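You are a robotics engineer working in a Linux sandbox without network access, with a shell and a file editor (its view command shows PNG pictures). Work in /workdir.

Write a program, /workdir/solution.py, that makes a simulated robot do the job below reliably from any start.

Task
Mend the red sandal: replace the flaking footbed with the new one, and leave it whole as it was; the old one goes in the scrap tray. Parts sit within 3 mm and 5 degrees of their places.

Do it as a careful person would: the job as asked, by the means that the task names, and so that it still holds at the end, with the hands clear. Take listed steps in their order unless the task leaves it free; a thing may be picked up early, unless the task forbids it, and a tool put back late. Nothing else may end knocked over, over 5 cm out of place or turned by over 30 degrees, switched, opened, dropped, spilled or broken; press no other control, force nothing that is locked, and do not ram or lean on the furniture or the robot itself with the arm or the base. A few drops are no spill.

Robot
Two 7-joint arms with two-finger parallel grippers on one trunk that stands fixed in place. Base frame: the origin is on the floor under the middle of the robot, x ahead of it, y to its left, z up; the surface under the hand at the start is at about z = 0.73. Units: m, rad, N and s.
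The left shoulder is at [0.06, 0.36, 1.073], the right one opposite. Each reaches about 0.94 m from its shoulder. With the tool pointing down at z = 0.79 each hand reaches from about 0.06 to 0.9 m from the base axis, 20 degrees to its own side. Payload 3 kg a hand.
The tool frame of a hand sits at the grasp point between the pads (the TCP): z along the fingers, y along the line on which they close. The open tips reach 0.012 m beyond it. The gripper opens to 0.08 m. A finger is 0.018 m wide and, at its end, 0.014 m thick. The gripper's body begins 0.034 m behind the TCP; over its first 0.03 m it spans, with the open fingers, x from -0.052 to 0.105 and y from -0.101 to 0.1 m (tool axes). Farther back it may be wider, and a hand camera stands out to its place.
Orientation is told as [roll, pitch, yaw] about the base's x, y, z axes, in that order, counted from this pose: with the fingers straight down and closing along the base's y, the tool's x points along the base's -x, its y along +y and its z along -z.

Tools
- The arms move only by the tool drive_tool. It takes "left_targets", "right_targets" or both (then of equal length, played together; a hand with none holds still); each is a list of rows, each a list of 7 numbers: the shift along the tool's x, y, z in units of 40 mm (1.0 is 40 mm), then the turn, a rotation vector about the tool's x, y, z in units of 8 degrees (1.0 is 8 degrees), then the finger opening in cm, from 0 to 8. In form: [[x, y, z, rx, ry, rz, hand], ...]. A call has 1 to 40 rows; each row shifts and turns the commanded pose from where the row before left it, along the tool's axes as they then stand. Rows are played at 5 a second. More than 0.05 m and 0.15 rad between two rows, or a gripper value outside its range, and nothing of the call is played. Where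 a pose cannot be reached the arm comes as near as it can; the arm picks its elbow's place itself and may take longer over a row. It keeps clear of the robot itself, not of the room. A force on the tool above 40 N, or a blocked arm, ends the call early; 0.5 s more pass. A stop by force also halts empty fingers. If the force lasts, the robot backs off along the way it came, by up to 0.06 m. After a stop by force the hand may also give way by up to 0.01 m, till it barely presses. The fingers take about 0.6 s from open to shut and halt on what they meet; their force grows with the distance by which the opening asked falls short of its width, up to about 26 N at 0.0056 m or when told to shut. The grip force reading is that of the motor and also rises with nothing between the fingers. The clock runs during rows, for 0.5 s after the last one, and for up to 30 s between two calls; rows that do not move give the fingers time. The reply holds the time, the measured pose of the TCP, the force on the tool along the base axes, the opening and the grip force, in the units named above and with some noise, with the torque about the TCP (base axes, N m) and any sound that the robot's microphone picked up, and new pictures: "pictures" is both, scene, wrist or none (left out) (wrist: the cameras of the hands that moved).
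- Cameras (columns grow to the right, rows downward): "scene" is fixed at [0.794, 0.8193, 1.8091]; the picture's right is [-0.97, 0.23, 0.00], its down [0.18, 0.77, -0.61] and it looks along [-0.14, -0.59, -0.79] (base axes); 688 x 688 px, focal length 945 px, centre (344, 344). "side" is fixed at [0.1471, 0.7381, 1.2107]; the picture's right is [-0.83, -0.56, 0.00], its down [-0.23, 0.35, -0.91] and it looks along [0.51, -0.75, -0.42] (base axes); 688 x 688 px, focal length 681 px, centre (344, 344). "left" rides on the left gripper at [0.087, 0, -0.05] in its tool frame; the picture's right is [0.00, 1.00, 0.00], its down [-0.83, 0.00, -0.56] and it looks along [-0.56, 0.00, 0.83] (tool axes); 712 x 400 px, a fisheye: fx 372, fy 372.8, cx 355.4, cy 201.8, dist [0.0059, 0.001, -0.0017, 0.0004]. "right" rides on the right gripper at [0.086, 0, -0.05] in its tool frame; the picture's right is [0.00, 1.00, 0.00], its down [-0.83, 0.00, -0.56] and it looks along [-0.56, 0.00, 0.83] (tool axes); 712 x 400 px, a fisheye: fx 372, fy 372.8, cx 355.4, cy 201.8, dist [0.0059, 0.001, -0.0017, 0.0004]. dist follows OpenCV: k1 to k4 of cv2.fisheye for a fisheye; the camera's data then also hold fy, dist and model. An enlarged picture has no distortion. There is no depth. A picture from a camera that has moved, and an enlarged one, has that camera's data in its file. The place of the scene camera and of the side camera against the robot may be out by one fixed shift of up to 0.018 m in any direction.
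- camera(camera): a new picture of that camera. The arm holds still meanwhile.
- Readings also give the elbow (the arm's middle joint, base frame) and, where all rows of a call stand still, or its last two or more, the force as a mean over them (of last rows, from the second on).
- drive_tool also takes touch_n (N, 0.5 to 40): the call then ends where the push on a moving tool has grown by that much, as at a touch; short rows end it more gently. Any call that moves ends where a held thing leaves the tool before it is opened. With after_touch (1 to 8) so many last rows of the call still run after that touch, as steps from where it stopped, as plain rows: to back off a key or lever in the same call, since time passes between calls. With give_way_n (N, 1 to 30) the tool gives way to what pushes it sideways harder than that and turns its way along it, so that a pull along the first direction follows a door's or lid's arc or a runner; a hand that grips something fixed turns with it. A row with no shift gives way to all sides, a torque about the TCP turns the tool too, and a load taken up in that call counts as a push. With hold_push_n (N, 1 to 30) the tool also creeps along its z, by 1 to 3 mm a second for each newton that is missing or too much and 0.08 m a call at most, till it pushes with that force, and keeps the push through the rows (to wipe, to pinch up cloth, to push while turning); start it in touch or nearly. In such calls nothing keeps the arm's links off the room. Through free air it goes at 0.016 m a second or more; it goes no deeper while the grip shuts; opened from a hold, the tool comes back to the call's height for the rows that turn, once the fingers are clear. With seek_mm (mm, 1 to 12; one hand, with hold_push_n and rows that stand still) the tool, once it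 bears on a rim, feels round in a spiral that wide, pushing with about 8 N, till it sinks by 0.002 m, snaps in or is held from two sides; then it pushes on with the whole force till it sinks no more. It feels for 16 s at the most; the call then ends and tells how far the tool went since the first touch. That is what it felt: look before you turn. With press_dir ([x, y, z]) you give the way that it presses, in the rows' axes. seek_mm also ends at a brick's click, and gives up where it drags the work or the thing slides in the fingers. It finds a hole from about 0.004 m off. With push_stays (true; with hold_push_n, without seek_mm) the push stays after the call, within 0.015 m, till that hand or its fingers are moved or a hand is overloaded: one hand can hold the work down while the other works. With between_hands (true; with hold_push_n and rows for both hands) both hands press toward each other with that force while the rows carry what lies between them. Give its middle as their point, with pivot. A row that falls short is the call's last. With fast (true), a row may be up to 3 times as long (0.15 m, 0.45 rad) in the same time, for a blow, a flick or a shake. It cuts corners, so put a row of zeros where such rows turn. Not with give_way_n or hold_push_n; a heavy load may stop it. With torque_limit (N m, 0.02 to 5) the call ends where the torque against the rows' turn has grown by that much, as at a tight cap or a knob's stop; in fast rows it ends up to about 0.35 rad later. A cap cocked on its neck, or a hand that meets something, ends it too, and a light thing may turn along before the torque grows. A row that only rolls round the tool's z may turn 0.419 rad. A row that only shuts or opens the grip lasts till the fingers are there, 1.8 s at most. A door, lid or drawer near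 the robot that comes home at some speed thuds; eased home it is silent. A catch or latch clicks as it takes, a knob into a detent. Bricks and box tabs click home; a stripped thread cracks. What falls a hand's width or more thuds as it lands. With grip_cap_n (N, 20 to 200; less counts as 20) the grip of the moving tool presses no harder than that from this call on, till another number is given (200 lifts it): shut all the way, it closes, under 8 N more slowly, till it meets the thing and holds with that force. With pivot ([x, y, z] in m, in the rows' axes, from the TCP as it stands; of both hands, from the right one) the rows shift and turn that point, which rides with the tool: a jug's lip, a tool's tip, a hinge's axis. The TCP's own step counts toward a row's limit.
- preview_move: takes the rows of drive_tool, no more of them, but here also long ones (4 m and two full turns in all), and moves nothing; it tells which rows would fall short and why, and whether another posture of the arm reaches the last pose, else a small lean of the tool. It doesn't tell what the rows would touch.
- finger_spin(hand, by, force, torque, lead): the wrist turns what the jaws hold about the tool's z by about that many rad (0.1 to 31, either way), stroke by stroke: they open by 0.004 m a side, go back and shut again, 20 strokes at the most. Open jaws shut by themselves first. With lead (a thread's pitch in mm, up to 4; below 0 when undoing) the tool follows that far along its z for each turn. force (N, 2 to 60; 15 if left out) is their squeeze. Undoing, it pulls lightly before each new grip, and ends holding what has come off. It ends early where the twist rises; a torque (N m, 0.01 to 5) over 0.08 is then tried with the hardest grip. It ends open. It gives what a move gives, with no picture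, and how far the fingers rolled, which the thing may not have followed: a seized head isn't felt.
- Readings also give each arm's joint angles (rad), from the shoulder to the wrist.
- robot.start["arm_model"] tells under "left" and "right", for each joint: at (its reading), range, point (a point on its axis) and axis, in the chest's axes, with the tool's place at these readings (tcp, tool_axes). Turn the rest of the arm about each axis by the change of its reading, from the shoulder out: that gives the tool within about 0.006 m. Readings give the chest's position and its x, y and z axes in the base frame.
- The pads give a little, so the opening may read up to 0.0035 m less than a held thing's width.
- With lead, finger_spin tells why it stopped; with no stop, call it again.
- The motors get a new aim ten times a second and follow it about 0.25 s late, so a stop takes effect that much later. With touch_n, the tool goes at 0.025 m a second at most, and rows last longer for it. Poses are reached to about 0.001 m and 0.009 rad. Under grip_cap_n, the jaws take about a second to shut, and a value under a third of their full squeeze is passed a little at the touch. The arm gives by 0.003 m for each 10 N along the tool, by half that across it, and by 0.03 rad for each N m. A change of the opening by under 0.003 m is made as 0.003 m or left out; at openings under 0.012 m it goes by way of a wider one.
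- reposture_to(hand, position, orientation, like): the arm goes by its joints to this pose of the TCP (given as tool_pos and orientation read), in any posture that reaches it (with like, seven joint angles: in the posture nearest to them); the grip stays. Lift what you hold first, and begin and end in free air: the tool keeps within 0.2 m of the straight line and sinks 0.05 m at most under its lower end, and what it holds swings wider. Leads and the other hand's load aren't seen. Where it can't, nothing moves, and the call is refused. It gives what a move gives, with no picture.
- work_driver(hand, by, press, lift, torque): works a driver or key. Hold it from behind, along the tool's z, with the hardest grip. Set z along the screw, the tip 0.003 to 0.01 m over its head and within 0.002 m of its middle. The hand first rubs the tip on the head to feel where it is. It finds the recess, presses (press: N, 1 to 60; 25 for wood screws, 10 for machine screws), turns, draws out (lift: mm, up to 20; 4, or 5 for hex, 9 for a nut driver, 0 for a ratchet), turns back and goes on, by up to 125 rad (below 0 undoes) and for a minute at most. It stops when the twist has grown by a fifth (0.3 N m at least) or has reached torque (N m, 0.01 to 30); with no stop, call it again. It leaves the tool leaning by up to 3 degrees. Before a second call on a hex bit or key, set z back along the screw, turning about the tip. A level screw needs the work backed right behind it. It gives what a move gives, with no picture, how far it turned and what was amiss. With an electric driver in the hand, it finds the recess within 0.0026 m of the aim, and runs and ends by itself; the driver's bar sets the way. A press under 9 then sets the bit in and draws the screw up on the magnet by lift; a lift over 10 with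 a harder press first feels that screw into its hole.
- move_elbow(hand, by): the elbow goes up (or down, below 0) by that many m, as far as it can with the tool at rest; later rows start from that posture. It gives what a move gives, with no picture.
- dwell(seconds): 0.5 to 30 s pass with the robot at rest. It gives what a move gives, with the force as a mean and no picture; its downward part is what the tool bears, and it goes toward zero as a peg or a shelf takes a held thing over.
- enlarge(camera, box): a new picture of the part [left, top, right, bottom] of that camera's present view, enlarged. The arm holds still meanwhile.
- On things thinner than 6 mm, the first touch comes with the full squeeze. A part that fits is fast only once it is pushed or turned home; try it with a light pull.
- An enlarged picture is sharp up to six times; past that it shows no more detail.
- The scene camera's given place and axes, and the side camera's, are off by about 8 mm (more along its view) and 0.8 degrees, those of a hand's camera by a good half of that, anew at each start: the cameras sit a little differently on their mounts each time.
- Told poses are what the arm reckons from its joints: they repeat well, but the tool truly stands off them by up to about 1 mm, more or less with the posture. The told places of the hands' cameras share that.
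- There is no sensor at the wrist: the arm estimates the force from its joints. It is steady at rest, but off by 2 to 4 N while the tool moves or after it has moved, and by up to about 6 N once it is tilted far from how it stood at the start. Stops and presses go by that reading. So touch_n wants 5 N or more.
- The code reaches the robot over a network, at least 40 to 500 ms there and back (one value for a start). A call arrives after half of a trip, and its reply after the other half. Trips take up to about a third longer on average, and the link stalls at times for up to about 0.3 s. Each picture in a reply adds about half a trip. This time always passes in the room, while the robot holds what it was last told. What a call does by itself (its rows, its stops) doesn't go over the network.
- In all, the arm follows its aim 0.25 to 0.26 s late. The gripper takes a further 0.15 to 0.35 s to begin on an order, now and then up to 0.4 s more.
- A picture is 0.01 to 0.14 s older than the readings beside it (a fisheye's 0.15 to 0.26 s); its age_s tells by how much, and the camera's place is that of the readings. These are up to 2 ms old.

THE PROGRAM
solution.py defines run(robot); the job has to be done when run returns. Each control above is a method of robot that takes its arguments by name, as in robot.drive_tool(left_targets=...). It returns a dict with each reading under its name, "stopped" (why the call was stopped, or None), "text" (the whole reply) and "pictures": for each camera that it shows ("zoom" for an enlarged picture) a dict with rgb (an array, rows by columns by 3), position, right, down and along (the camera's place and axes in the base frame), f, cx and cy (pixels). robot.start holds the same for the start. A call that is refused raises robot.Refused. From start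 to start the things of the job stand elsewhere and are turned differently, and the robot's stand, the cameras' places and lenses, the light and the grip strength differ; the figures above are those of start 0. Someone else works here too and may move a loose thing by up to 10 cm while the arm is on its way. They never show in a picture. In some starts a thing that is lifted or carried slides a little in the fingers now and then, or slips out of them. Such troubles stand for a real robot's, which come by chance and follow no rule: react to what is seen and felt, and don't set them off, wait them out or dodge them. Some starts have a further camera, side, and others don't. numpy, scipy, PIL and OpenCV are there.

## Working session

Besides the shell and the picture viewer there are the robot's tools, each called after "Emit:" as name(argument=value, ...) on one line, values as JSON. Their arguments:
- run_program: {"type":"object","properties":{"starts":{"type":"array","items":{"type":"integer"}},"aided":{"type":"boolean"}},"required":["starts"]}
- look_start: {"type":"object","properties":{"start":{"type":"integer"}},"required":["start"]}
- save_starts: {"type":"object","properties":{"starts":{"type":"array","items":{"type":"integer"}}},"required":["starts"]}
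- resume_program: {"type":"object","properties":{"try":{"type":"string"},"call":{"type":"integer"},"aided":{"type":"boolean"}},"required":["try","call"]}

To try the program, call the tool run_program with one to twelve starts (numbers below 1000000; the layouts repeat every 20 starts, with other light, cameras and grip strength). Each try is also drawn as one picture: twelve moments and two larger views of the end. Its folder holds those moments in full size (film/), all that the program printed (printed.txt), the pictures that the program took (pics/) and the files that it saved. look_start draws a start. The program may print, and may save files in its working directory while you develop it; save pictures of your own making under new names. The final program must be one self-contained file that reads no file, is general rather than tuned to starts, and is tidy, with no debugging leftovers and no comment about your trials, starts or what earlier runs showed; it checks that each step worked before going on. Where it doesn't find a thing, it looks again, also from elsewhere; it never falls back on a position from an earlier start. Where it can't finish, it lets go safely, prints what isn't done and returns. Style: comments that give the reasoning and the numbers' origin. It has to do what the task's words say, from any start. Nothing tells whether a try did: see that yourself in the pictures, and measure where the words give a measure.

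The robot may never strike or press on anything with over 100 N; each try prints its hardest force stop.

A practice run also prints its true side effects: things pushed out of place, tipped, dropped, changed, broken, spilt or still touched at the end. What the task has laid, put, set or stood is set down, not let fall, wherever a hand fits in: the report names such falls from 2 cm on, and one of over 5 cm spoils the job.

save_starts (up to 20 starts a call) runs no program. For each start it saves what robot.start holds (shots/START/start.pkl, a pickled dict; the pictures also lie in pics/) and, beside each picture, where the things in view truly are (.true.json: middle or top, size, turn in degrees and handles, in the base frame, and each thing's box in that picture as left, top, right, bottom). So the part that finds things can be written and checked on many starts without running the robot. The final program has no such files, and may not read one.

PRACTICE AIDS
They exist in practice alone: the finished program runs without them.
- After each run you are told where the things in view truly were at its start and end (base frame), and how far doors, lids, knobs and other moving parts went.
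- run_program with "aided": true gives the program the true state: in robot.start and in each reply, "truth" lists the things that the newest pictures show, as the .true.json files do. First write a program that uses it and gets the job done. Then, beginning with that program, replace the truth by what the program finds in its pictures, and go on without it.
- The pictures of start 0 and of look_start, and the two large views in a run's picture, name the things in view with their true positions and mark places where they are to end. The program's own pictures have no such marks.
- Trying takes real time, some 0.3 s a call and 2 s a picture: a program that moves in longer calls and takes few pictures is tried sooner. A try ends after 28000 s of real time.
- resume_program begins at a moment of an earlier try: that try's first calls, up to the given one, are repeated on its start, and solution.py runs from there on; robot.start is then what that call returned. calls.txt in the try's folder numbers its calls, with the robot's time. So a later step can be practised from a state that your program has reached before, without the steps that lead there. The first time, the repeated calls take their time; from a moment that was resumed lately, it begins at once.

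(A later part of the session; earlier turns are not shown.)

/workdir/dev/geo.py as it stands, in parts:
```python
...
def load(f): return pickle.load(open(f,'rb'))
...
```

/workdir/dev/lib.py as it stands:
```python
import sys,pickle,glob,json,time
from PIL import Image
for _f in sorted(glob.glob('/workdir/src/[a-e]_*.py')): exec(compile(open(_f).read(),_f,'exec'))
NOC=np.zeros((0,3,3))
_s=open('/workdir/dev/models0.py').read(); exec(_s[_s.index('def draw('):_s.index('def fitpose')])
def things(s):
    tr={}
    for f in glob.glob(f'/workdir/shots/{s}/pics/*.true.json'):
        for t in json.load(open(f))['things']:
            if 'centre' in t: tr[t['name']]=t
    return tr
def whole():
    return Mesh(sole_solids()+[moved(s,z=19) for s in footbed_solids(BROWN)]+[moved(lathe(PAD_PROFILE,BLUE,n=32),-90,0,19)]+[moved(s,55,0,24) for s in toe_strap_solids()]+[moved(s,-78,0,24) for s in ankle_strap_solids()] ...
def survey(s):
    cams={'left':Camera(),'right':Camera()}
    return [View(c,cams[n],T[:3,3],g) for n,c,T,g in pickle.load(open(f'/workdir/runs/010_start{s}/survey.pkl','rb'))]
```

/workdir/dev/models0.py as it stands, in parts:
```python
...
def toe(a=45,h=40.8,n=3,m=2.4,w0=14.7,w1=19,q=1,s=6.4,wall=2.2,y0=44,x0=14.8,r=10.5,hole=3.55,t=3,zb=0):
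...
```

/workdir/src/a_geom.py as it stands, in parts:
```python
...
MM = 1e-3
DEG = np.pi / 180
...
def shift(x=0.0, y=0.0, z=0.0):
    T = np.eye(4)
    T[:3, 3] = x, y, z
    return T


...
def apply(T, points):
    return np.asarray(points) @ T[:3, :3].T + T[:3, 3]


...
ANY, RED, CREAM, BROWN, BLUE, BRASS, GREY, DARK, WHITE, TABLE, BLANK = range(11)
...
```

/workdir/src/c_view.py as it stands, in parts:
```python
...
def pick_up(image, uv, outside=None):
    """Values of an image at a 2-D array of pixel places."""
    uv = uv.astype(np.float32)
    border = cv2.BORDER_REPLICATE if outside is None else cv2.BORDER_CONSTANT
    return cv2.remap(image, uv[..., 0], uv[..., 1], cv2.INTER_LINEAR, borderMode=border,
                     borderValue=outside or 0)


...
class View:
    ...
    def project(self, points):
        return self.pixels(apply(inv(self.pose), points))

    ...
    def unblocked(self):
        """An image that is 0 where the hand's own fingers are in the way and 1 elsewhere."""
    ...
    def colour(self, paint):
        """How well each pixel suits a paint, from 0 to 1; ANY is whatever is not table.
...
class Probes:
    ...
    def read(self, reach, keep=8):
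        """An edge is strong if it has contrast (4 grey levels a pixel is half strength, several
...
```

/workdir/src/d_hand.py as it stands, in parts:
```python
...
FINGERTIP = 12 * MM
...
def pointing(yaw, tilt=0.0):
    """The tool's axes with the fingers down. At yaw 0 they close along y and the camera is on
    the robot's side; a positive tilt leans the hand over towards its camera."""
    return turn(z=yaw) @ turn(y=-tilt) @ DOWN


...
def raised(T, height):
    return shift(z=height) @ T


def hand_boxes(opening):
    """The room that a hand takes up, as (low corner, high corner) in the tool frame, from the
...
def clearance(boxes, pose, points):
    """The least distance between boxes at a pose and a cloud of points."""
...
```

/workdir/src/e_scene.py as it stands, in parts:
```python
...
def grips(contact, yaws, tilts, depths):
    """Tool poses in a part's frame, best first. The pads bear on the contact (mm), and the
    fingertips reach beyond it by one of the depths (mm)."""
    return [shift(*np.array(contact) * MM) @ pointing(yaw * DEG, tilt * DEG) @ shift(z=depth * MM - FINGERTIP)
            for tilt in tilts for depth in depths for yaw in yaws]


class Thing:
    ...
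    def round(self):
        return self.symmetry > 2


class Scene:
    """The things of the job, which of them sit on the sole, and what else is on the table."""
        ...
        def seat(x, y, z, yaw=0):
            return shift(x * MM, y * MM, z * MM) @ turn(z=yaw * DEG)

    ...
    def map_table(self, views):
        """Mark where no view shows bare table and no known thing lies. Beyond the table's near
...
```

```bash
cd /workdir; cut -c1-200 runs/013_start0/spy.txt | sed -n '/slide/,$p'
```

```text
[32 82s] slide [] real 88
[35 91s]   fit 12 track red sandal sole sup 0.60 moved [-0.  -0.2  0.1] [-0.   0.1  0.1] err [-0.5 -0.2  0.8] yaw -91/-92 tilt 0/0
[37 97s]   creep right  at [0.609 0.016 0.796] [-0.  0. -1.] off [-0.4 -0.4  0.3] F 3.7
[38 99s]   shut right gap 37.3 gf 25.7
[42 112s]   fit 13 track red sandal sole sup 0.55 moved [0.7 2.2 0.2] [-0.2 -0.1 -1.6] err [ 0.2 -0.   1. ] yaw -2/-2 tilt 0/0
[42 112s] set_aside ['the left rear cap'] real 148
[46 125s]   fit 14 track red sandal sole sup 0.56 moved [ 0.1  0.8 -0.8] [ 0.1 -0.1 -0.1] err [0.3 0.7 0.3] yaw -2/-2 tilt 0/0
[48 131s]   creep left  at [0.444 0.088 0.773] [  0. -18. -92.] off [ 0.9 -0.5 -0.2] F 0.8
[50 134s]   shut left gap 13.0 gf 25.6
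[61 153s]   press right F 13.5 [0.5501 0.0478 0.8091]
[62 153s]     ['heard: pop']
[66 160s]   fit 15 <genexpr> brass cap sup 0.63 moved [-1.2 -0.1 -0. ] [-0.   0.2  0. ] err [0.5 0.  0.4] yaw -92/-2 tilt 0/0
[66 160s]   fit 16 <genexpr> brass cap sup 0.63 moved [-1.7 -0.1  0.7] [-0.   1.8  0. ] err [ 0.5 -0.9 -0.1] yaw -92/-2 tilt 2/0
[67 164s]   creep left  at [0.474 0.125 0.746] [  0. -18. -92.] off [-0.5 -0.1 -0.4] F 0.2
[71 167s]   fit 17 track brass cap sup 0.73 moved [-0.6  0.6 -0.4] [ 0.  0. -0.] err [0.4 0.6 0.2] yaw -92/-2 tilt 0/0
[71 167s] set_aside ['the left front cap'] real 235
[75 177s]   fit 18 track red sandal sole sup 0.58 moved [-0.5  0.5  0.1] [ 0.1 -0.   0.4] err [-0.2  1.2  0.3] yaw -2/-2 tilt 0/0
[77 184s]   creep left  at [0.557 0.094 0.775] [  0. -18. -91.] off [-0.4  0.1  1.4] F 0.6
[79 186s]   shut left gap 13.0 gf 26.0
[88 204s]   press right F 10.1 [0.555  0.0383 0.8099]
[89 204s]     ['heard: pop']
[93 211s]   fit 19 <genexpr> brass cap sup 0.60 moved [-0.7  0.2 -0. ] [-0.   0.3 -0. ] err [0.1 0.2 0.6] yaw -92/-2 tilt 0/0
[93 211s]   fit 20 <genexpr> brass cap sup 0.59 moved [-1.4  0.3  0.8] [-0.   1.9 -0. ] err [ 0.2 -1.   0.1] yaw -92/-2 tilt 2/0
[94 215s]   creep left  at [0.595 0.124 0.746] [  0. -19. -92.] off [ 0.1 -0.1  0.2] F 0.5
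[98 218s]   fit 21 track brass cap sup 0.77 moved [-0.1 -0.7 -0.5] [ 0.  0. -0.] err [-0.1  0.3  0.1] yaw -92/-2 tilt 0/0
[98 218s] set_aside ['the right rear cap'] real 315
[102 229s]   fit 22 track red sandal sole sup 0.57 moved [-0.  -1.2  0.3] [-0.   0.1 -0.2] err [-0.2 -0.   0.6] yaw -2/-2 tilt 0/0
[104 235s]   creep right  at [ 0.439 -0.017  0.774] [ -0. -18.  88.] off [-0.4  0.3  0.7] F 2.4
[106 238s]   shut right gap 13.0 gf 25.8
[116 256s]   press left F 10.1 [0.5487 0.0162 0.8089]
[117 256s]     ['heard: pop']
[121 264s]   fit 23 <genexpr> brass cap sup 0.63 moved [-0.4  0.7 -0. ] [-0.1  0.1 -0.1] err [0.5 0.1 1. ] yaw 89/-2 tilt 0/0
[121 264s]   fit 24 <genexpr> brass cap sup 0.62 moved [-0.5  0.8  0.2] [-0.2  0.5 -0. ] err [0.4 0.4 0.9] yaw 89/-2 tilt 1/0
[122 267s]   creep right  at [ 0.399 -0.049  0.747] [ -0. -19.  88.] off [-0.5  0.1  0.2] F 2.4
[126 270s]   fit 25 track brass cap sup 0.70 moved [-0.7 -0.2 -0.3] [-0. -0.  0.] err [ 0.3 -0.2  0.3] yaw 88/-2 tilt 0/0
[126 270s] set_aside ['the right front cap'] real 400
[130 281s]   fit 26 track red sandal sole sup 0.56 moved [ 0.  -0.4 -0.2] [-0.1 -0.1 -0.3] err [-0.2 -0.4  0.4] yaw -2/-2 tilt 0/0
[132 287s]   creep right  at [ 0.554 -0.03   0.774] [ -0. -18.  88.] off [0.1 0.7 0.7] F 2.1
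[134 290s]   shut right gap 13.0 gf 26.0
[143 307s]   press left F 10.6 [0.5559 0.025  0.8097]
[144 307s]     ['heard: pop']
[148 317s]   fit 27 <genexpr> brass cap sup 0.64 moved [-0.7  0.  -0. ] [ 0.   0.3 -0. ] err [ 0.2 -0.2  0.3] yaw 178/88 tilt 0/0
[148 317s]   fit 28 <genexpr> brass cap sup 0.65 moved [-1.6  0.1  0.8] [ 0.   1.2 -0.1] err [-1.  -0.2 -0.2] yaw 178/88 tilt 1/0
[149 320s]   creep right  at [ 0.615 -0.045  0.746] [ -0. -18. 179.] off [ 0.4 -0.2  0.3] F 0.7
[153 323s]   fit 29 track brass cap sup 0.71 moved [-0.3 -0.4 -0.2] [-0. -0. -0.] err [-0.3 -0.4  0.5] yaw 178/89 tilt 0/0
[153 323s] set_aside ['the ankle strap'] real 537
[157 338s]   fit 30 track red sandal sole sup 0.55 moved [-0.7  1.1  0.1] [-0.   0.2  0.2] err [0.2 0.8 0.5] yaw -2/-2 tilt 0/0
[159 345s]   creep right  at [0.418 0.037 0.819] [-1.  0. -2.] off [-0.5  0.   0.3] F 3.5
[160 346s]   shut right gap 64.5 gf 25.5
[163 352s]   fit 31 <genexpr> ankle strap sup 0.68 moved [-0.3  0.1 -0.1] [-0.2 -0.2  0.4] err [-0.3 -0.2  0.7] yaw -2/-3 tilt 1/1
[163 352s]   fit 32 <genexpr> ankle strap sup 0.68 moved [-0.3  0.1 -0.2] [-0.2 -0.2  0.4] err [-0.4 -0.2  0.8] yaw -3/-3 tilt 1/1
[164 355s]   creep right  at [0.306 0.    0.795] [-0.  1. -1.] off [0.4 0.3 0.5] F 2.3
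[167 359s]   fit 33 track ankle strap sup 0.66 moved [0.4 0.4 0.4] [-0.1 -0.1  0.2] err [0.3 0.4 1. ] yaw -2/-2 tilt 0/0
[167 359s] set_aside ['the toe strap'] real 601
[170 365s]   fit 34 track red sandal sole sup 0.60 moved [0.3 0.1 0.2] [ 0.1 -0.2  0.1] err [ 0.5 -0.2  0.7] yaw -2/-2 tilt 0/0
[172 371s]   creep right  at [0.556 0.032 0.796] [-0. -0. 88.] off [ 0.5 -0.2  0.2] F 2.6
[173 373s]   shut right gap 37.3 gf 25.9
[176 379s]   fit 35 <genexpr> toe strap sup 0.85 moved [ 0.2 -0.4 -0.1] [-0.1  0.8 -0.3] err [ 0.1  1.1 -0.1] yaw -2/-2 tilt 1/0
[176 379s]   fit 36 <genexpr> toe strap sup 0.87 moved [ 0.3 -0.5 -0.5] [-0.   1.3 -0.3] err [0.2 1.2 0.4] yaw -2/-2 tilt 2/0
[177 382s]   creep right  at [0.7   0.03  0.773] [-0. -1. 88.] off [0.  0.3 1.2] F 3.7
[180 385s]   fit 37 track toe strap sup 0.86 moved [ 0.1 -0.1  0.3] [-0.1  0.   0. ] err [ 0.2 -0.1  0.4] yaw -2/-2 tilt 0/0
[180 385s] set_aside ['the heel pad'] real 649
[184 396s]   fit 38 track red sandal sole sup 0.57 moved [ 0.1  0.2 -0.6] [-0.   0.2 -0.1] err [0.6 0.1 0.1] yaw -2/-2 tilt 0/0
[186 403s]   creep left  at [0.41  0.036 0.768] [-0.  0. -2.] off [-0.2 -0.8  0.4] F 1.5
[190 408s]   shut left gap 33.2 gf 25.6
[194 414s]   fit 39 <genexpr> heel pad sup 0.53 moved [0.1 0.4 0.1] [0.2 0.5 0. ] err [ 0.5  0.4 -0.1] yaw -2/-7 tilt 1/0
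[194 414s]   fit 40 <genexpr> heel pad sup 0.57 moved [-1.7  0.5  1.5] [ 0.2 -0.7  0. ] err [ 2.2  0.4 -1.5] yaw -2/-7 tilt 1/0
[195 417s]   creep left  at [0.385 0.12  0.75 ] [ 0. -0. -2.] off [0.3 0.3 0.1] F 1.0
[199 421s]   fit 41 track heel pad sup 0.64 moved [-0.   0.2 -0.2] [-0. -0.  0.] err [-0.   0.2  1. ] yaw -2/-7 tilt 0/0
[199 421s] scrap ['the old footbed'] real 714
[203 432s]   fit 42 track red sandal sole sup 0.62 moved [ 0.2 -0.   0.3] [ 0.2 -0.   0.1] err [ 0.8 -0.   0.3] yaw -2/-2 tilt 0/0
[205 438s]   creep right  at [0.48  0.031 0.758] [ 0. -0. -2.] off [ 0.8 -0.4 -0.4] F 2.7
[207 441s]   shut right gap 60.8 gf 26.1
[210 447s]   fit 43 <genexpr> flaking footbed sup 0.74 moved [-0.5  0.1  0. ] [-0.1  0.2 -0.1] err [0.9 0.1 0.7] yaw -4/-5 tilt 1/1
[210 447s]   fit 44 <genexpr> flaking footbed sup 0.74 moved [-0.5  0.1 -0.3] [-0.1 -0.  -0.1] err [0.8 0.1 1. ] yaw -4/-5 tilt 1/1
[210 447s]   fit 45 track scrap tray sup 0.91 moved [-0.1 -1.2  0.2] [-0.  -0.  -1.5] err [ 0.3 -1.4 -1. ] yaw -6/-95 tilt 1/0
[212 451s]   fit 46 <genexpr> flaking footbed sup 0.66 moved [ 0.   0.  -0.1] [-0. -0. -0.] err [ 0.6 -0.1  0.4] yaw -6/-6 tilt 1/1
[212 451s]   fit 47 <genexpr> flaking footbed sup 0.67 moved [ 0.  -0.  -0.4] [-0.  -0.3 -0. ] err [ 0.6 -0.1  0.7] yaw -6/-6 tilt 1/1
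[216 456s]   settle off [ 0.1 -0.7 -0.4] 0.24 deg
[217 460s]   creep right  at [ 0.561 -0.2    0.748] [-1.  1. -6.] off [-0.2  0.   0.6] F 0.3
[220 463s]   fit 48 track flaking footbed sup 0.55 moved [-0.4  1.8  1.5] [ 0.1 -0.7  0. ] err [-0.2  0.4  1. ] yaw -6/-6 tilt 0/0
[220 463s] put_on ['the new footbed'] real 784
[224 473s]   fit 49 track new footbed sup 0.75 moved [ 0.8  0.7 -1. ] [ 0.2  0.1 -0. ] err [0.1 0.6 0.7] yaw 0/0 tilt 0/0
[226 479s]   creep left  at [0.601 0.337 0.756] [ 0.  0. -0.] off [0.5 0.3 0.3] F 0.7
[227 481s]   shut left gap 61.3 gf 25.7
[230 488s]   fit 50 <genexpr> new footbed sup 0.59 moved [-0.   0.7 -0. ] [-0.7  0.1  0.1] err [ 0.4  0.2 -0.3] yaw -2/-2 tilt 1/1
[230 488s]   fit 51 <genexpr> new footbed sup 0.59 moved [-0.   0.6 -0.2] [-0.6 -0.1  0.1] err [ 0.4  0.2 -0.1] yaw -2/-2 tilt 1/1
[230 488s]   fit 52 track red sandal sole sup 0.54 moved [-0.1 -0.1 -0.1] [ 0. -0.  0.] err [ 0.7 -0.1  0.3] yaw -2/-2 tilt 0/0
[232 492s]   fit 53 <genexpr> new footbed sup 0.48 moved [-0.  0. -0.] [-0. -0. -0.] err [0.4 0.6 0.2] yaw -2/-2 tilt 0/0
[232 492s]   fit 54 <genexpr> new footbed sup 0.48 moved [-0.   0.  -0.1] [-0.  -0.1 -0. ] err [0.4 0.6 0.3] yaw -2/-2 tilt 0/0
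[236 497s]   settle off [-0.2  0.7  0.3] 0.23 deg
[237 500s]   creep left  at [0.478 0.031 0.759] [-0.  0. -3.] off [-0.6  0.3  0.2] F 0.3
[238 500s]   fit 55 <genexpr> new footbed sup 0.56 moved [-0.  0. -0.] [-0.  -0.1 -0. ] err [ 0.2  1.  -0.1] yaw -2/-2 tilt 0/0
[238 500s]   fit 56 <genexpr> new footbed sup 0.56 moved [-0.   0.  -0.1] [-0.  -0.1 -0. ] err [ 0.2  1.  -0. ] yaw -2/-2 tilt 0/0
[241 504s]   fit 57 track red sandal sole sup 0.64 moved [-0.2 -0.1 -0.3] [-0.1  0.1 -0.3] err [ 0.6  0.8 -0. ] yaw -2/-2 tilt 0/0
[241 504s]   fit 58 put_on new footbed sup 0.67 moved [-0.2 -0.1  0.2] [-0.1  0.  -0.1] err [0.3 0.7 0.7] yaw -2/-2 tilt 0/0
[241 504s] put_on ['the heel pad'] real 858
[245 510s]   fit 59 track heel pad sup 0.68 moved [ 0.2 -0.1 -0.1] [-0. -0.  0.] err [0.2 0.1 0.8] yaw -2/-7 tilt 0/0
[247 517s]   creep left  at [0.386 0.12  0.749] [ -0.  -0. -62.] off [ 0.3 -0.5  0.6] F -0.1
[251 522s]   shut left gap 33.2 gf 26.2
[255 528s]   fit 60 <genexpr> heel pad sup 0.52 moved [-0.3  1.   0.1] [-2.   0.8 -0. ] err [ 0.9 -0.1 -0.3] yaw -2/-7 tilt 2/3
[255 528s]   fit 61 <genexpr> heel pad sup 0.55 moved [-1.8  1.1  1.3] [-2.  -0.1 -0. ] err [ 1.6 -1.4 -1.5] yaw -2/-7 tilt 2/3
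[255 528s]   fit 62 track red sandal sole sup 0.68 moved [ 0.1 -0.3  0.1] [-0.1 -0.1  0.1] err [0.6 0.6 0. ] yaw -2/-2 tilt 0/0
[259 534s]   settle off [ 0.2 -0.1 -0.8] 0.16 deg
[260 537s]   creep left  at [0.41  0.037 0.768] [ -1.  -1. -62.] off [-0.2 -0.5  0.1] F -0.2
[262 537s]   fit 63 <genexpr> heel pad sup 0.50 moved [-0.   0.2  0.1] [-0.7  0.  -0. ] err [ 0.5 -0.7 -0.3] yaw -2/-7 tilt 1/1
[262 537s]   fit 64 <genexpr> heel pad sup 0.54 moved [-1.4  0.2  1.1] [-0.7 -0.9  0. ] err [ 1.2 -1.9 -1.3] yaw -2/-7 tilt 1/1
[266 542s]   fit 65 track red sandal sole sup 0.66 moved [0.  0.2 0.1] [-0.2 -0.   0. ] err [0.6 0.8 0.1] yaw -2/-2 tilt 0/0
[266 542s]   fit 66 put_on heel pad sup 0.66 moved [-0.1  0.6  0.6] [ 0.  0. -0.] err [0.6 0.6 0.3] yaw -2/-7 tilt 0/0
[266 542s] put_on ['the toe strap'] real 935
[270 555s]   fit 67 track toe strap sup 0.80 moved [-0.3 -0.  -0.5] [-0.  0.  0.] err [-0.1 -0.1 -0.1] yaw -2/-2 tilt 0/0
[272 561s]   creep right  at [0.701 0.03  0.771] [ -0. -20.  88.] off [ 1.2  0.2 -0.1] F 1.8
[275 565s]   shut right gap 37.5 gf 25.9
[278 572s]   fit 68 <genexpr> toe strap sup 0.66 moved [-0.1 -0.4 -0.2] [ 0.   0.  -0.2] err [-0.4  0.1  0.7] yaw -2/-2 tilt 0/0
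[278 572s]   fit 69 <genexpr> toe strap sup 0.70 moved [-0.1 -0.6 -0.7] [ 0.2 -0.2 -0.1] err [-0.3 -0.2  1.2] yaw -2/-2 tilt 0/0
[278 572s]   fit 70 track red sandal sole sup 0.67 moved [-0.8 -0.8  0.6] [ 0.1 -0.  -0.1] err [-0.2  0.1  0.7] yaw -2/-2 tilt 0/0
[282 577s]   settle off [-0.3  0.1 -0.7] 0.40 deg
[283 580s]   creep right  at [0.555 0.03  0.795] [  0. -20.  87.] off [-0.  -0.6  0.2] F 2.0
[284 580s]   fit 71 <genexpr> toe strap sup 0.67 moved [-0.  -0.1 -0.1] [ 0.2 -0.   0. ] err [-0.2  0.4  0.6] yaw -2/-3 tilt 0/0
[284 580s]   fit 72 <genexpr> toe strap sup 0.69 moved [ 0.1 -0.2 -0.5] [ 0.2 -0.   0.1] err [-0.1  0.2  0.9] yaw -2/-3 tilt 0/0
[287 584s]   fit 73 track red sandal sole sup 0.68 moved [ 0.  -0.6 -0. ] [ 0.   0.1 -0.1] err [-0.1 -0.6  0.7] yaw -2/-2 tilt 0/0
[287 584s]   fit 74 put_on toe strap sup 0.69 moved [ 0.2 -0.6  0.3] [-1.1  0.  -0.2] err [0.  0.1 0.5] yaw -2/-3 tilt 1/0
[287 584s] put_on ['the ankle strap'] real 1010
[290 590s]   fit 75 track ankle strap sup 0.66 moved [-0.3 -0.2 -0.1] [-0. -0. -0.] err [0.  0.3 1. ] yaw -2/-2 tilt 0/0
[292 597s]   creep right  at [0.306 0.001 0.795] [ 0. -0. -2.] off [0.3 0.3 0.5] F 0.3
[293 599s]   shut right gap 64.5 gf 25.4
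[296 604s]   fit 76 <genexpr> ankle strap sup 0.36 moved [ 0.6 -0.1  0.2] [ 0.2 -1.1  0.2] err [-2.3 -0.2  5. ] yaw -2/-2 tilt 1/0
[296 604s]   fit 77 <genexpr> ankle strap sup 0.67 moved [-0.3  0.4  4.5] [-0.2  0.3  0.1] err [-0.6  0.   0.6] yaw -2/-2 tilt 0/0
[296 604s]   fit 78 track red sandal sole sup 0.56 moved [ 0.3  0.4 -0.7] [ 0.   0.1 -0.2] err [ 0.2 -0.2  0. ] yaw -2/-2 tilt 0/0
[300 610s]   settle off [-0.5  0.1  0. ] 0.44 deg
[301 610s]     ['stopped in row 9 (right hand): the force on the tool changed by as much as was asked; the ']
[301 613s]   creep right stopped at [0.418 0.037 0.824] [-0.  0. -3.] off [0.2 0.7 1.1] F 2.6
[302 613s]   fit 79 <genexpr> ankle strap sup 0.64 moved [ 0. -0. -0.] [0.  0.  0.1] err [-0.6 -0.1  1.4] yaw -2/-3 tilt 0/0
[302 613s]   fit 80 <genexpr> ankle strap sup 0.64 moved [ 0.1 -0.  -0.1] [0. 0. 0.] err [-0.6 -0.1  1.4] yaw -2/-3 tilt 0/0
[305 617s]   fit 81 track red sandal sole sup 0.59 moved [-0.3  0.1  0.6] [-0.1 -0.1 -0. ] err [-0.1  0.   0.6] yaw -2/-2 tilt 0/0
[305 617s]   fit 82 put_on ankle strap sup 0.63 moved [ 0.4  0.2 -0.1] [ 0.2 -0.4 -0.1] err [ 0.2 -0.3  0.7] yaw -3/-3 tilt 0/0
[305 617s] put_on ['the right front cap'] real 1076
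[309 626s]   fit 83 track brass cap sup 0.73 moved [ 0.4  0.2 -0.2] [-0.  0.  0.] err [ 0.1 -0.2  0.3] yaw 178/89 tilt 0/0
[311 634s]   creep right  at [ 0.614 -0.045  0.747] [  0. -18. 178.] off [0.2 0.2 0.6] F 1.2
[312 635s]   shut right gap 13.0 gf 26.0
[316 643s]   fit 84 <genexpr> brass cap sup 0.60 moved [-0.4 -0.  -0. ] [-0.1 -0.   0.1] err [0.5 0.7 1.5] yaw 88/-2 tilt 0/0
[316 643s]   fit 85 <genexpr> brass cap sup 0.60 moved [-0.4 -0.   0. ] [-0.1  0.1  0.1] err [0.5 0.8 1.5] yaw 88/-2 tilt 0/0
[316 643s]   fit 86 track red sandal sole sup 0.54 moved [ 0.5 -0.2  0.2] [ 0.1 -0.1  0.3] err [ 0.4 -0.2  0.8] yaw -2/-2 tilt 0/0
[320 649s]   settle off [ 0.3  0.  -0. ] 0.25 deg
[321 652s]   creep right  at [ 0.552 -0.032  0.777] [ -0. -17.  87.] off [-0.7 -0.9 -0.1] F 1.3
[327 658s]     ['heard: snap']
[327 659s]   press right F 9.4 [ 0.5526 -0.0314  0.7742]
[332 664s]   fit 87 track red sandal sole sup 0.56 moved [-0.6 -0.6 -0.3] [ 0.1 -0.1 -0.8] err [-1.3  0.2  0.5] yaw -3/-3 tilt 0/0
[332 664s]   fit 88 put_on brass cap sup 0.62 moved [ 0.6  0.3 -0.3] [-1.6 -0.1  0. ] err [-0.7  0.   0.5] yaw 87/-2 tilt 2/0
[332 664s] put_on ['the right rear cap'] real 1199
[336 669s]   fit 89 track brass cap sup 0.71 moved [-0.  -0.1 -0.2] [-0.  0.  0.] err [ 0.3 -0.2  0.1] yaw 88/-2 tilt 0/0
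[338 676s]   creep right  at [ 0.4   -0.048  0.746] [  0. -18.  88.] off [0.5 0.1 0.4] F 1.3
[339 678s]   shut right gap 13.0 gf 25.9
[343 684s]   fit 90 <genexpr> brass cap sup 0.61 moved [-1.1 -0.1 -0. ] [-0.1 -0.4  0.1] err [-0.2  0.6  0.9] yaw 87/-4 tilt 0/0
[343 684s]   fit 91 <genexpr> brass cap sup 0.61 moved [-0.8 -0.1 -0.3] [-0.1 -1.   0.1] err [-0.2  0.2  1.2] yaw 87/-4 tilt 1/0
[343 684s]   fit 92 track red sandal sole sup 0.56 moved [ 0.4 -0.2  0.2] [ 0.1  0.2 -0. ] err [-0.8  0.   0.7] yaw -3/-3 tilt 0/0
[347 690s]   settle off [ 0.5  0.  -0.1] 0.09 deg
[348 693s]   creep right  at [ 0.438 -0.018  0.776] [ -0. -17.  87.] off [-0.2 -0.4 -0.1] F 2.1
[353 698s]     ['heard: snap']
[353 699s]   press right F 7.4 [ 0.4378 -0.0181  0.7738]
[358 704s]   fit 93 track red sandal sole sup 0.55 moved [-0.8 -0.9 -0.3] [-0.1 -0.1  0.2] err [-0.6  0.2  0.4] yaw -3/-2 tilt 0/0
[358 704s]   fit 94 put_on brass cap sup 0.62 moved [ 0.5 -0.1 -0.2] [-1.1 -0.   0. ] err [-0.3  0.2  0.3] yaw 87/-3 tilt 1/0
[358 704s] put_on ['the left front cap'] real 1309
[363 718s]   fit 95 track brass cap sup 0.77 moved [ 0.5 -0.3 -0.3] [ 0.  0. -0.] err [ 0.4  0.  -0.2] yaw -92/-2 tilt 0/0
[365 724s]   creep left  at [0.595 0.122 0.745] [ -0. -18. -92.] off [-0.1 -0.4 -0.5] F 0.5
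[366 726s]   shut left gap 13.0 gf 25.8
[370 731s]   fit 96 <genexpr> brass cap sup 0.60 moved [-0.6 -0.1 -0. ] [ 0.1  0.3 -0. ] err [ 0.3 -0.7 -0.5] yaw -93/-17 tilt 0/0
[370 731s]   fit 97 <genexpr> brass cap sup 0.62 moved [-1.1 -0.   0.8] [ 0.1  2.6 -0. ] err [ 0.3 -1.7 -1.1] yaw -93/-17 tilt 2/0
[370 731s]   fit 98 track red sandal sole sup 0.60 moved [ 0.5  0.7 -0. ] [0.1 0.  0.1] err [-0.1  0.8  0.4] yaw -3/-2 tilt 0/0
[372 735s]   settle off [ 0.1 -0.2 -0.2] 0.23 deg
[373 738s]   creep left  at [0.557 0.09  0.775] [ -0. -18. -93.] off [-0.5 -0.3  0.2] F 0.6
[378 742s]     ['heard: snap']
[378 744s]   press left F 7.7 [0.5576 0.0908 0.7724]
[383 748s]   fit 99 track red sandal sole sup 0.59 moved [ 0.1  0.7 -0. ] [ 0.1 -0.1  0.2] err [0.  0.5 0.3] yaw -2/-2 tilt 0/0
[383 748s]   fit 100 put_on brass cap sup 0.61 moved [-0.1  0.2 -0.2] [ 0.4 -0.1  0. ] err [0.4 0.2 0.4] yaw -92/-18 tilt 1/0
[383 748s] put_on ['the left rear cap'] real 1406
[387 753s]   fit 101 track brass cap sup 0.75 moved [-0.2 -0.1 -0.3] [ 0.  0. -0.] err [ 0.2  0.6 -0. ] yaw -92/-2 tilt 0/0
[389 760s]   creep left  at [0.475 0.124 0.747] [  0. -18. -92.] off [0.5 0.4 0.8] F 1.8
[392 764s]   shut left gap 13.0 gf 25.8
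[396 769s]   fit 102 <genexpr> brass cap sup 0.60 moved [-0.4  0.5 -0. ] [-0.   0.3 -0.1] err [ 0.3 -0.7 -0.3] yaw -92/-2 tilt 1/1
[396 769s]   fit 103 <genexpr> brass cap sup 0.61 moved [-0.5  0.5  0.4] [-0.   1.9 -0.1] err [ 0.2 -1.1 -0.6] yaw -92/-2 tilt 2/1
[396 769s]   fit 104 track red sandal sole sup 0.58 moved [-0.1 -0.5  0.2] [-0.2  0.2 -0. ] err [-0.   0.1  0.6] yaw -2/-2 tilt 0/0
[400 775s]   settle off [ 0.3 -0.   0. ] 0.40 deg
[401 778s]   creep left  at [0.442 0.088 0.776] [ -0. -18. -92.] off [ 0.2 -0.3  0. ] F 0.4
[405 781s]     ['heard: snap']
[405 782s]   press left F 6.4 [0.4426 0.0879 0.7726]
[410 787s]   fit 105 track red sandal sole sup 0.55 moved [ 0.2  0.7 -0.1] [ 0.  -0.  -0.2] err [0.1 0.8 0.4] yaw -3/-2 tilt 0/0
[410 787s]   fit 106 put_on brass cap sup 0.57 moved [-0.1  0.1  0.2] [0.2 0.3 0. ] err [0.4 0.6 0.7] yaw -93/-2 tilt 0/0
[410 787s] slide [] real 1499
[414 800s]   fit 107 track red sandal sole sup 0.58 moved [-0.5 -0.9  0.1] [-0.2  0.   0. ] err [-0.4 -0.1  0.6] yaw -3/-2 tilt 0/0
[416 806s]   creep right  at [0.555 0.03  0.796] [ 0.  0. 87.] off [0.7 0.1 0.5] F 1.2
[418 810s]   shut right gap 37.5 gf 26.0
[422 821s]   fit 108 track red sandal sole sup 0.58 moved [-3.   0.2 -0.2] [-0.2  0.1  1.7] err [-0.4  0.2  0.6] yaw -90/-90 tilt 0/0
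[423 826s] end real 1601 cpu 49 {'drive_tool': (303, 1350), 'camera': (70, 122), 'preview_move': (24, 16), 'enlarge': (26, 49)}
```

```bash
cd /workdir; for s in 21 25 28; do echo == $s; cut -c1-220 runs/013_start$s/spy.txt | tail -12; tail -4 runs/013_start$s/calls.txt | cut -c1-400; done
```

```text
== 21
[59 151s]     ['heard: pop']
[63 158s]   fit 15 <genexpr> brass cap sup 0.56 moved [-1.2  0.3 -0. ] [-0.   0.3 -0. ] err [ 0.3 -0.   0.9] yaw -91/-1 tilt 0/0
[63 158s]   fit 16 <genexpr> brass cap sup 0.59 moved [-2.   0.3  1.1] [-0.1  3.7  0. ] err [ 0.3 -1.5  0.1] yaw -91/-1 tilt 4/0
[64 161s]   creep left  at [0.415 0.094 0.746] [  0. -18. -91.] off [ 0.2  0.  -0.2] F 1.6
[68 165s]   fit 17 track brass cap sup 0.68 moved [ 0.4  0.6 -0.4] [ 0.  0. -0.] err [-0.6 -0.4  0.5] yaw -91/-1 tilt 0/0
[68 165s] set_aside ['the left front cap'] real 224
[72 175s]   fit 18 track red sandal sole sup 0.53 moved [-0.  -0.5  0.1] [ 0.2 -0.  -0. ] err [-0.4 -0.2  0.4] yaw -1/-1 tilt 0/0
[74 182s]   creep left  at [0.557 0.06  0.773] [  0. -18. -91.] off [ 0.3 -0.2 -0.6] F 0.6
[75 183s]   shut left gap 12.9 gf 37.0
[78 192s]     ['right hand out of reach, approached as far as the arm can: row 1 (row 1: the arm would mee']
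[78 193s]   !! set_aside the right hand fell short
[78 193s] end real 261 cpu 26 {'drive_tool': (49, 190), 'camera': (18, 23), 'preview_move': (9, 4), 'enlarge': (2, 2)}
75 183.2 s drive_tool
76 189.4 s drive_tool
77 191.6 s drive_tool
78 192.6 s drive_tool
== 25
[12 21s]   fit 5 detect scrap tray sup 0.36 moved [-13.2  -7.2  -2.1] [ 0.1  0.2 -6.6] no truth
[12 21s]   fit 6 detect scrap tray sup 0.07 moved [-9.5  4.8 -1. ] [-0.1 -0.1  3. ] no truth
[12 21s]   fit 7 detect new footbed sup 0.57 moved [-6.1 -0.7 -0.3] [-0.  -0.   0.1] err [ 1.9 -0.7  0.2] yaw 0/0 tilt 0/0
[12 21s]   fit 8 detect new footbed sup 0.35 moved [-5.1  0.   4.3] [0.1 0.1 4.9] err [-132.1 -330.     4.8] yaw -55/0 tilt 0/0
[12 21s]   fit 9 detect new footbed sup 0.17 moved [11.8  0.9 -0.8] [-0.  -0.2  3.4] err [-10.3 -14.1  -0.3] yaw 173/0 tilt 0/0
[32 77s]   calibrate 6 views sup 0.56 err [-0.2  0.1  0.8] yaw -55/-55 tilt 0/0 [array([-3.2,  0.1, -5.4]), array([-0.4, -0. , -1.2])]
[32 77s]   fit 10 track scrap tray sup 0.38 moved [-2.3  1.9 -0.5] [0.2 0.5 0.2] err [ 0.3  0.7 -1.3] yaw 173/-97 tilt 1/0
[32 77s]   fit 11 track new footbed sup 0.57 moved [-2.9  0.2  1.9] [-0.1  0.2 -0.1] err [-1.1 -0.5  2.1] yaw 0/0 tilt 0/0
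[32 77s] slide [] real 85
[35 86s]     ['left hand out of reach, approached as far as the arm can: row 22 (row 22: the arm is stret']
[35 92s]   !! slide the left hand fell short
[35 92s] end real 91 cpu 20 {'drive_tool': (16, 38), 'camera': (12, 15), 'preview_move': (7, 2)}
32 77.4 s camera
33 85.8 s drive_tool
34 86.0 s preview_move
35 92.0 s drive_tool
== 28
[126 276s]   fit 24 <genexpr> brass cap sup 0.63 moved [-1.2 -0.4  0.8] [0.  0.5 0. ] err [-1.9  0.2  0.2] yaw 178/88 tilt 0/0
[127 280s]   creep right  at [ 0.479 -0.075  0.746] [  0. -18. 178.] off [ 0.1  0.  -0.1] F 1.2
[131 283s]   fit 25 track brass cap sup 0.67 moved [ 0.1 -0.1 -0.6] [ 0. -0. -0.] err [-0.9 -0.1  0.5] yaw 178/88 tilt 0/0
[131 283s] set_aside ['the right front cap'] real 410
[135 296s]   fit 26 track red sandal sole sup 0.48 moved [0.6 0.4 0.1] [-0.  0. -0.] err [-0.6  0.1  0.8] yaw -2/-2 tilt 0/0
[137 302s]   creep right  at [ 0.552 -0.051  0.774] [  0. -18.  88.] off [-0.4 -0.6  0.6] F -0.6
[139 305s]   shut right gap 12.9 gf 27.7
[148 322s]   press left F 9.9 [0.5548 0.0051 0.8106]
[149 322s]     ['heard: pop']
[151 326s]     ['stopped in row 21 (right hand): the force on the tool passed its limit at 40 N (the readin']
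[151 331s]   !! set_aside the right hand was stopped (stopped in row 21 (right hand): the force on the tool passed its limit at 40 N (the readings are from after the stop) (hand on the other arm); the commanded pose is n
[151 331s] end real 546 cpu 27 {'drive_tool': (110, 460), 'camera': (24, 32), 'preview_move': (11, 4), 'enlarge': (6, 8)}
148 321.7 s drive_tool
149 324.6 s drive_tool
150 326.1 s drive_tool
151 331.3 s drive_tool
```

View /workdir/runs/013_start0/film.png

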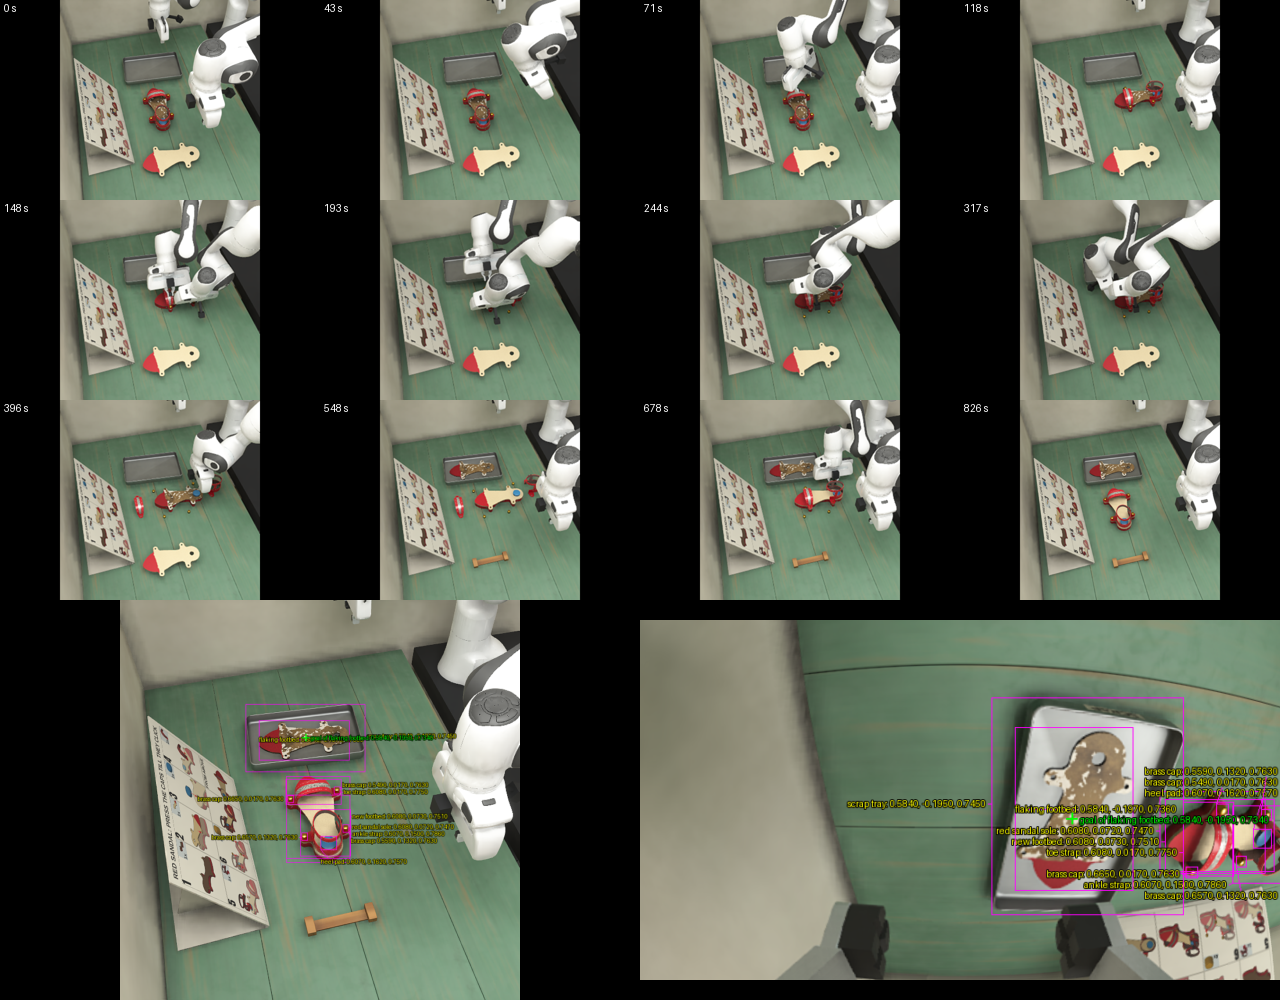

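```bash
cd /workdir; cat > /tmp/a.py <<'E'
exec(open('/workdir/dev/lib.py').read())
last=None
for i in range(1,200):
    try: v=pickle.load(open(f'runs/013_start0/view{i}.pkl','rb'))
    except FileNotFoundError: break
    t=[t for t in v['truth'] if t['name']=='scrap tray']
    if t and (t[0]['centre'],t[0]['tilt'],t[0]['yaw'])!=last: last=(t[0]['centre'],t[0]['tilt'],t[0]['yaw']); print(i,np.round(v['place'],3),last)
sc=Scene()
def shell(op):
    B=hand_boxes(op); B[-4:]+=np.array([[4],[-4]])*MM
    g=np.linspace(0,1,14); G=np.stack(np.meshgrid(g,g,g),-1).reshape(-1,3)
    return B,np.vstack([b[0]+G*(b[1]-b[0]) for b in B])
for ci,spots in ((1,[(0,5),(0,0),(0,-4),(0,-8)]),(0,[(-7,15),(-7,8),(0,8)])):
    cap=sc.caps[ci]; P=cap.seat@cap.grips[0]
    for x,y in spots:
        H=sc.toe.seat@shift(x*MM,y*MM,41*MM)@pointing(90*DEG,35*DEG)@shift(-9*MM,0,-FINGERTIP)
        B,_=shell(0.013); _,S=shell(0)
        print(cap.name,x,y,[round(1000*clearance(B,raised(P,h*MM),apply(H,S)),1) for h in (0,8,17)])
for s in range(12):
    vs=survey(s); sc=Scene(); sc.map_table(vs) if False else None
    x,y=np.meshgrid(np.arange(0.15,1.15,.005),np.arange(-0.8,0.8,.005),indexing='ij'); c=np.stack([x,y,np.full_like(x,.73)],-1)
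    bare=np.zeros(x.shape,bool)
    for v in vs: bare|=pick_up(v.colour(TABLE)*v.unblocked(),v.project(c),outside=0)>0.6
    k=(x[:,0]>0.42)&(x[:,0]<0.6); col=bare[k].mean(0)>0.5
    print(s,'y range',y[0][col].min().round(2),y[0][col].max().round(2))
E
python3 /tmp/a.py
```

```text
1 [0.748 0.181 1.055] ([0.584, -0.197, 0.745], 0, -95.0)
43 [ 0.562 -0.199  0.817] ([0.584, -0.195, 0.745], 0, -95.0)
the left front cap 0 5 [np.float64(18.6), np.float64(15.4), np.float64(12.7)]
the left front cap 0 0 [np.float64(22.9), np.float64(20.2), np.float64(17.4)]
the left front cap 0 -4 [np.float64(26.6), np.float64(24.0), np.float64(21.2)]
the left front cap 0 -8 [np.float64(30.3), np.float64(27.8), np.float64(25.0)]
the left rear cap -7 15 [np.float64(9.5), np.float64(7.0), np.float64(4.7)]
the left rear cap -7 8 [np.float64(16.2), np.float64(13.7), np.float64(11.6)]
the left rear cap 0 8 [np.float64(16.2), np.float64(13.7), np.float64(11.6)]
0 y range -0.5 0.68
1 y range -0.63 0.54
2 y range -0.52 0.68
3 y range -0.5 0.69
4 y range -0.61 0.6
5 y range -0.56 0.64
6 y range -0.5 0.69
7 y range -0.66 0.53
8 y range -0.51 0.7
9 y range -0.61 0.6
10 y range -0.51 0.69
11 y range -0.55 0.65
```

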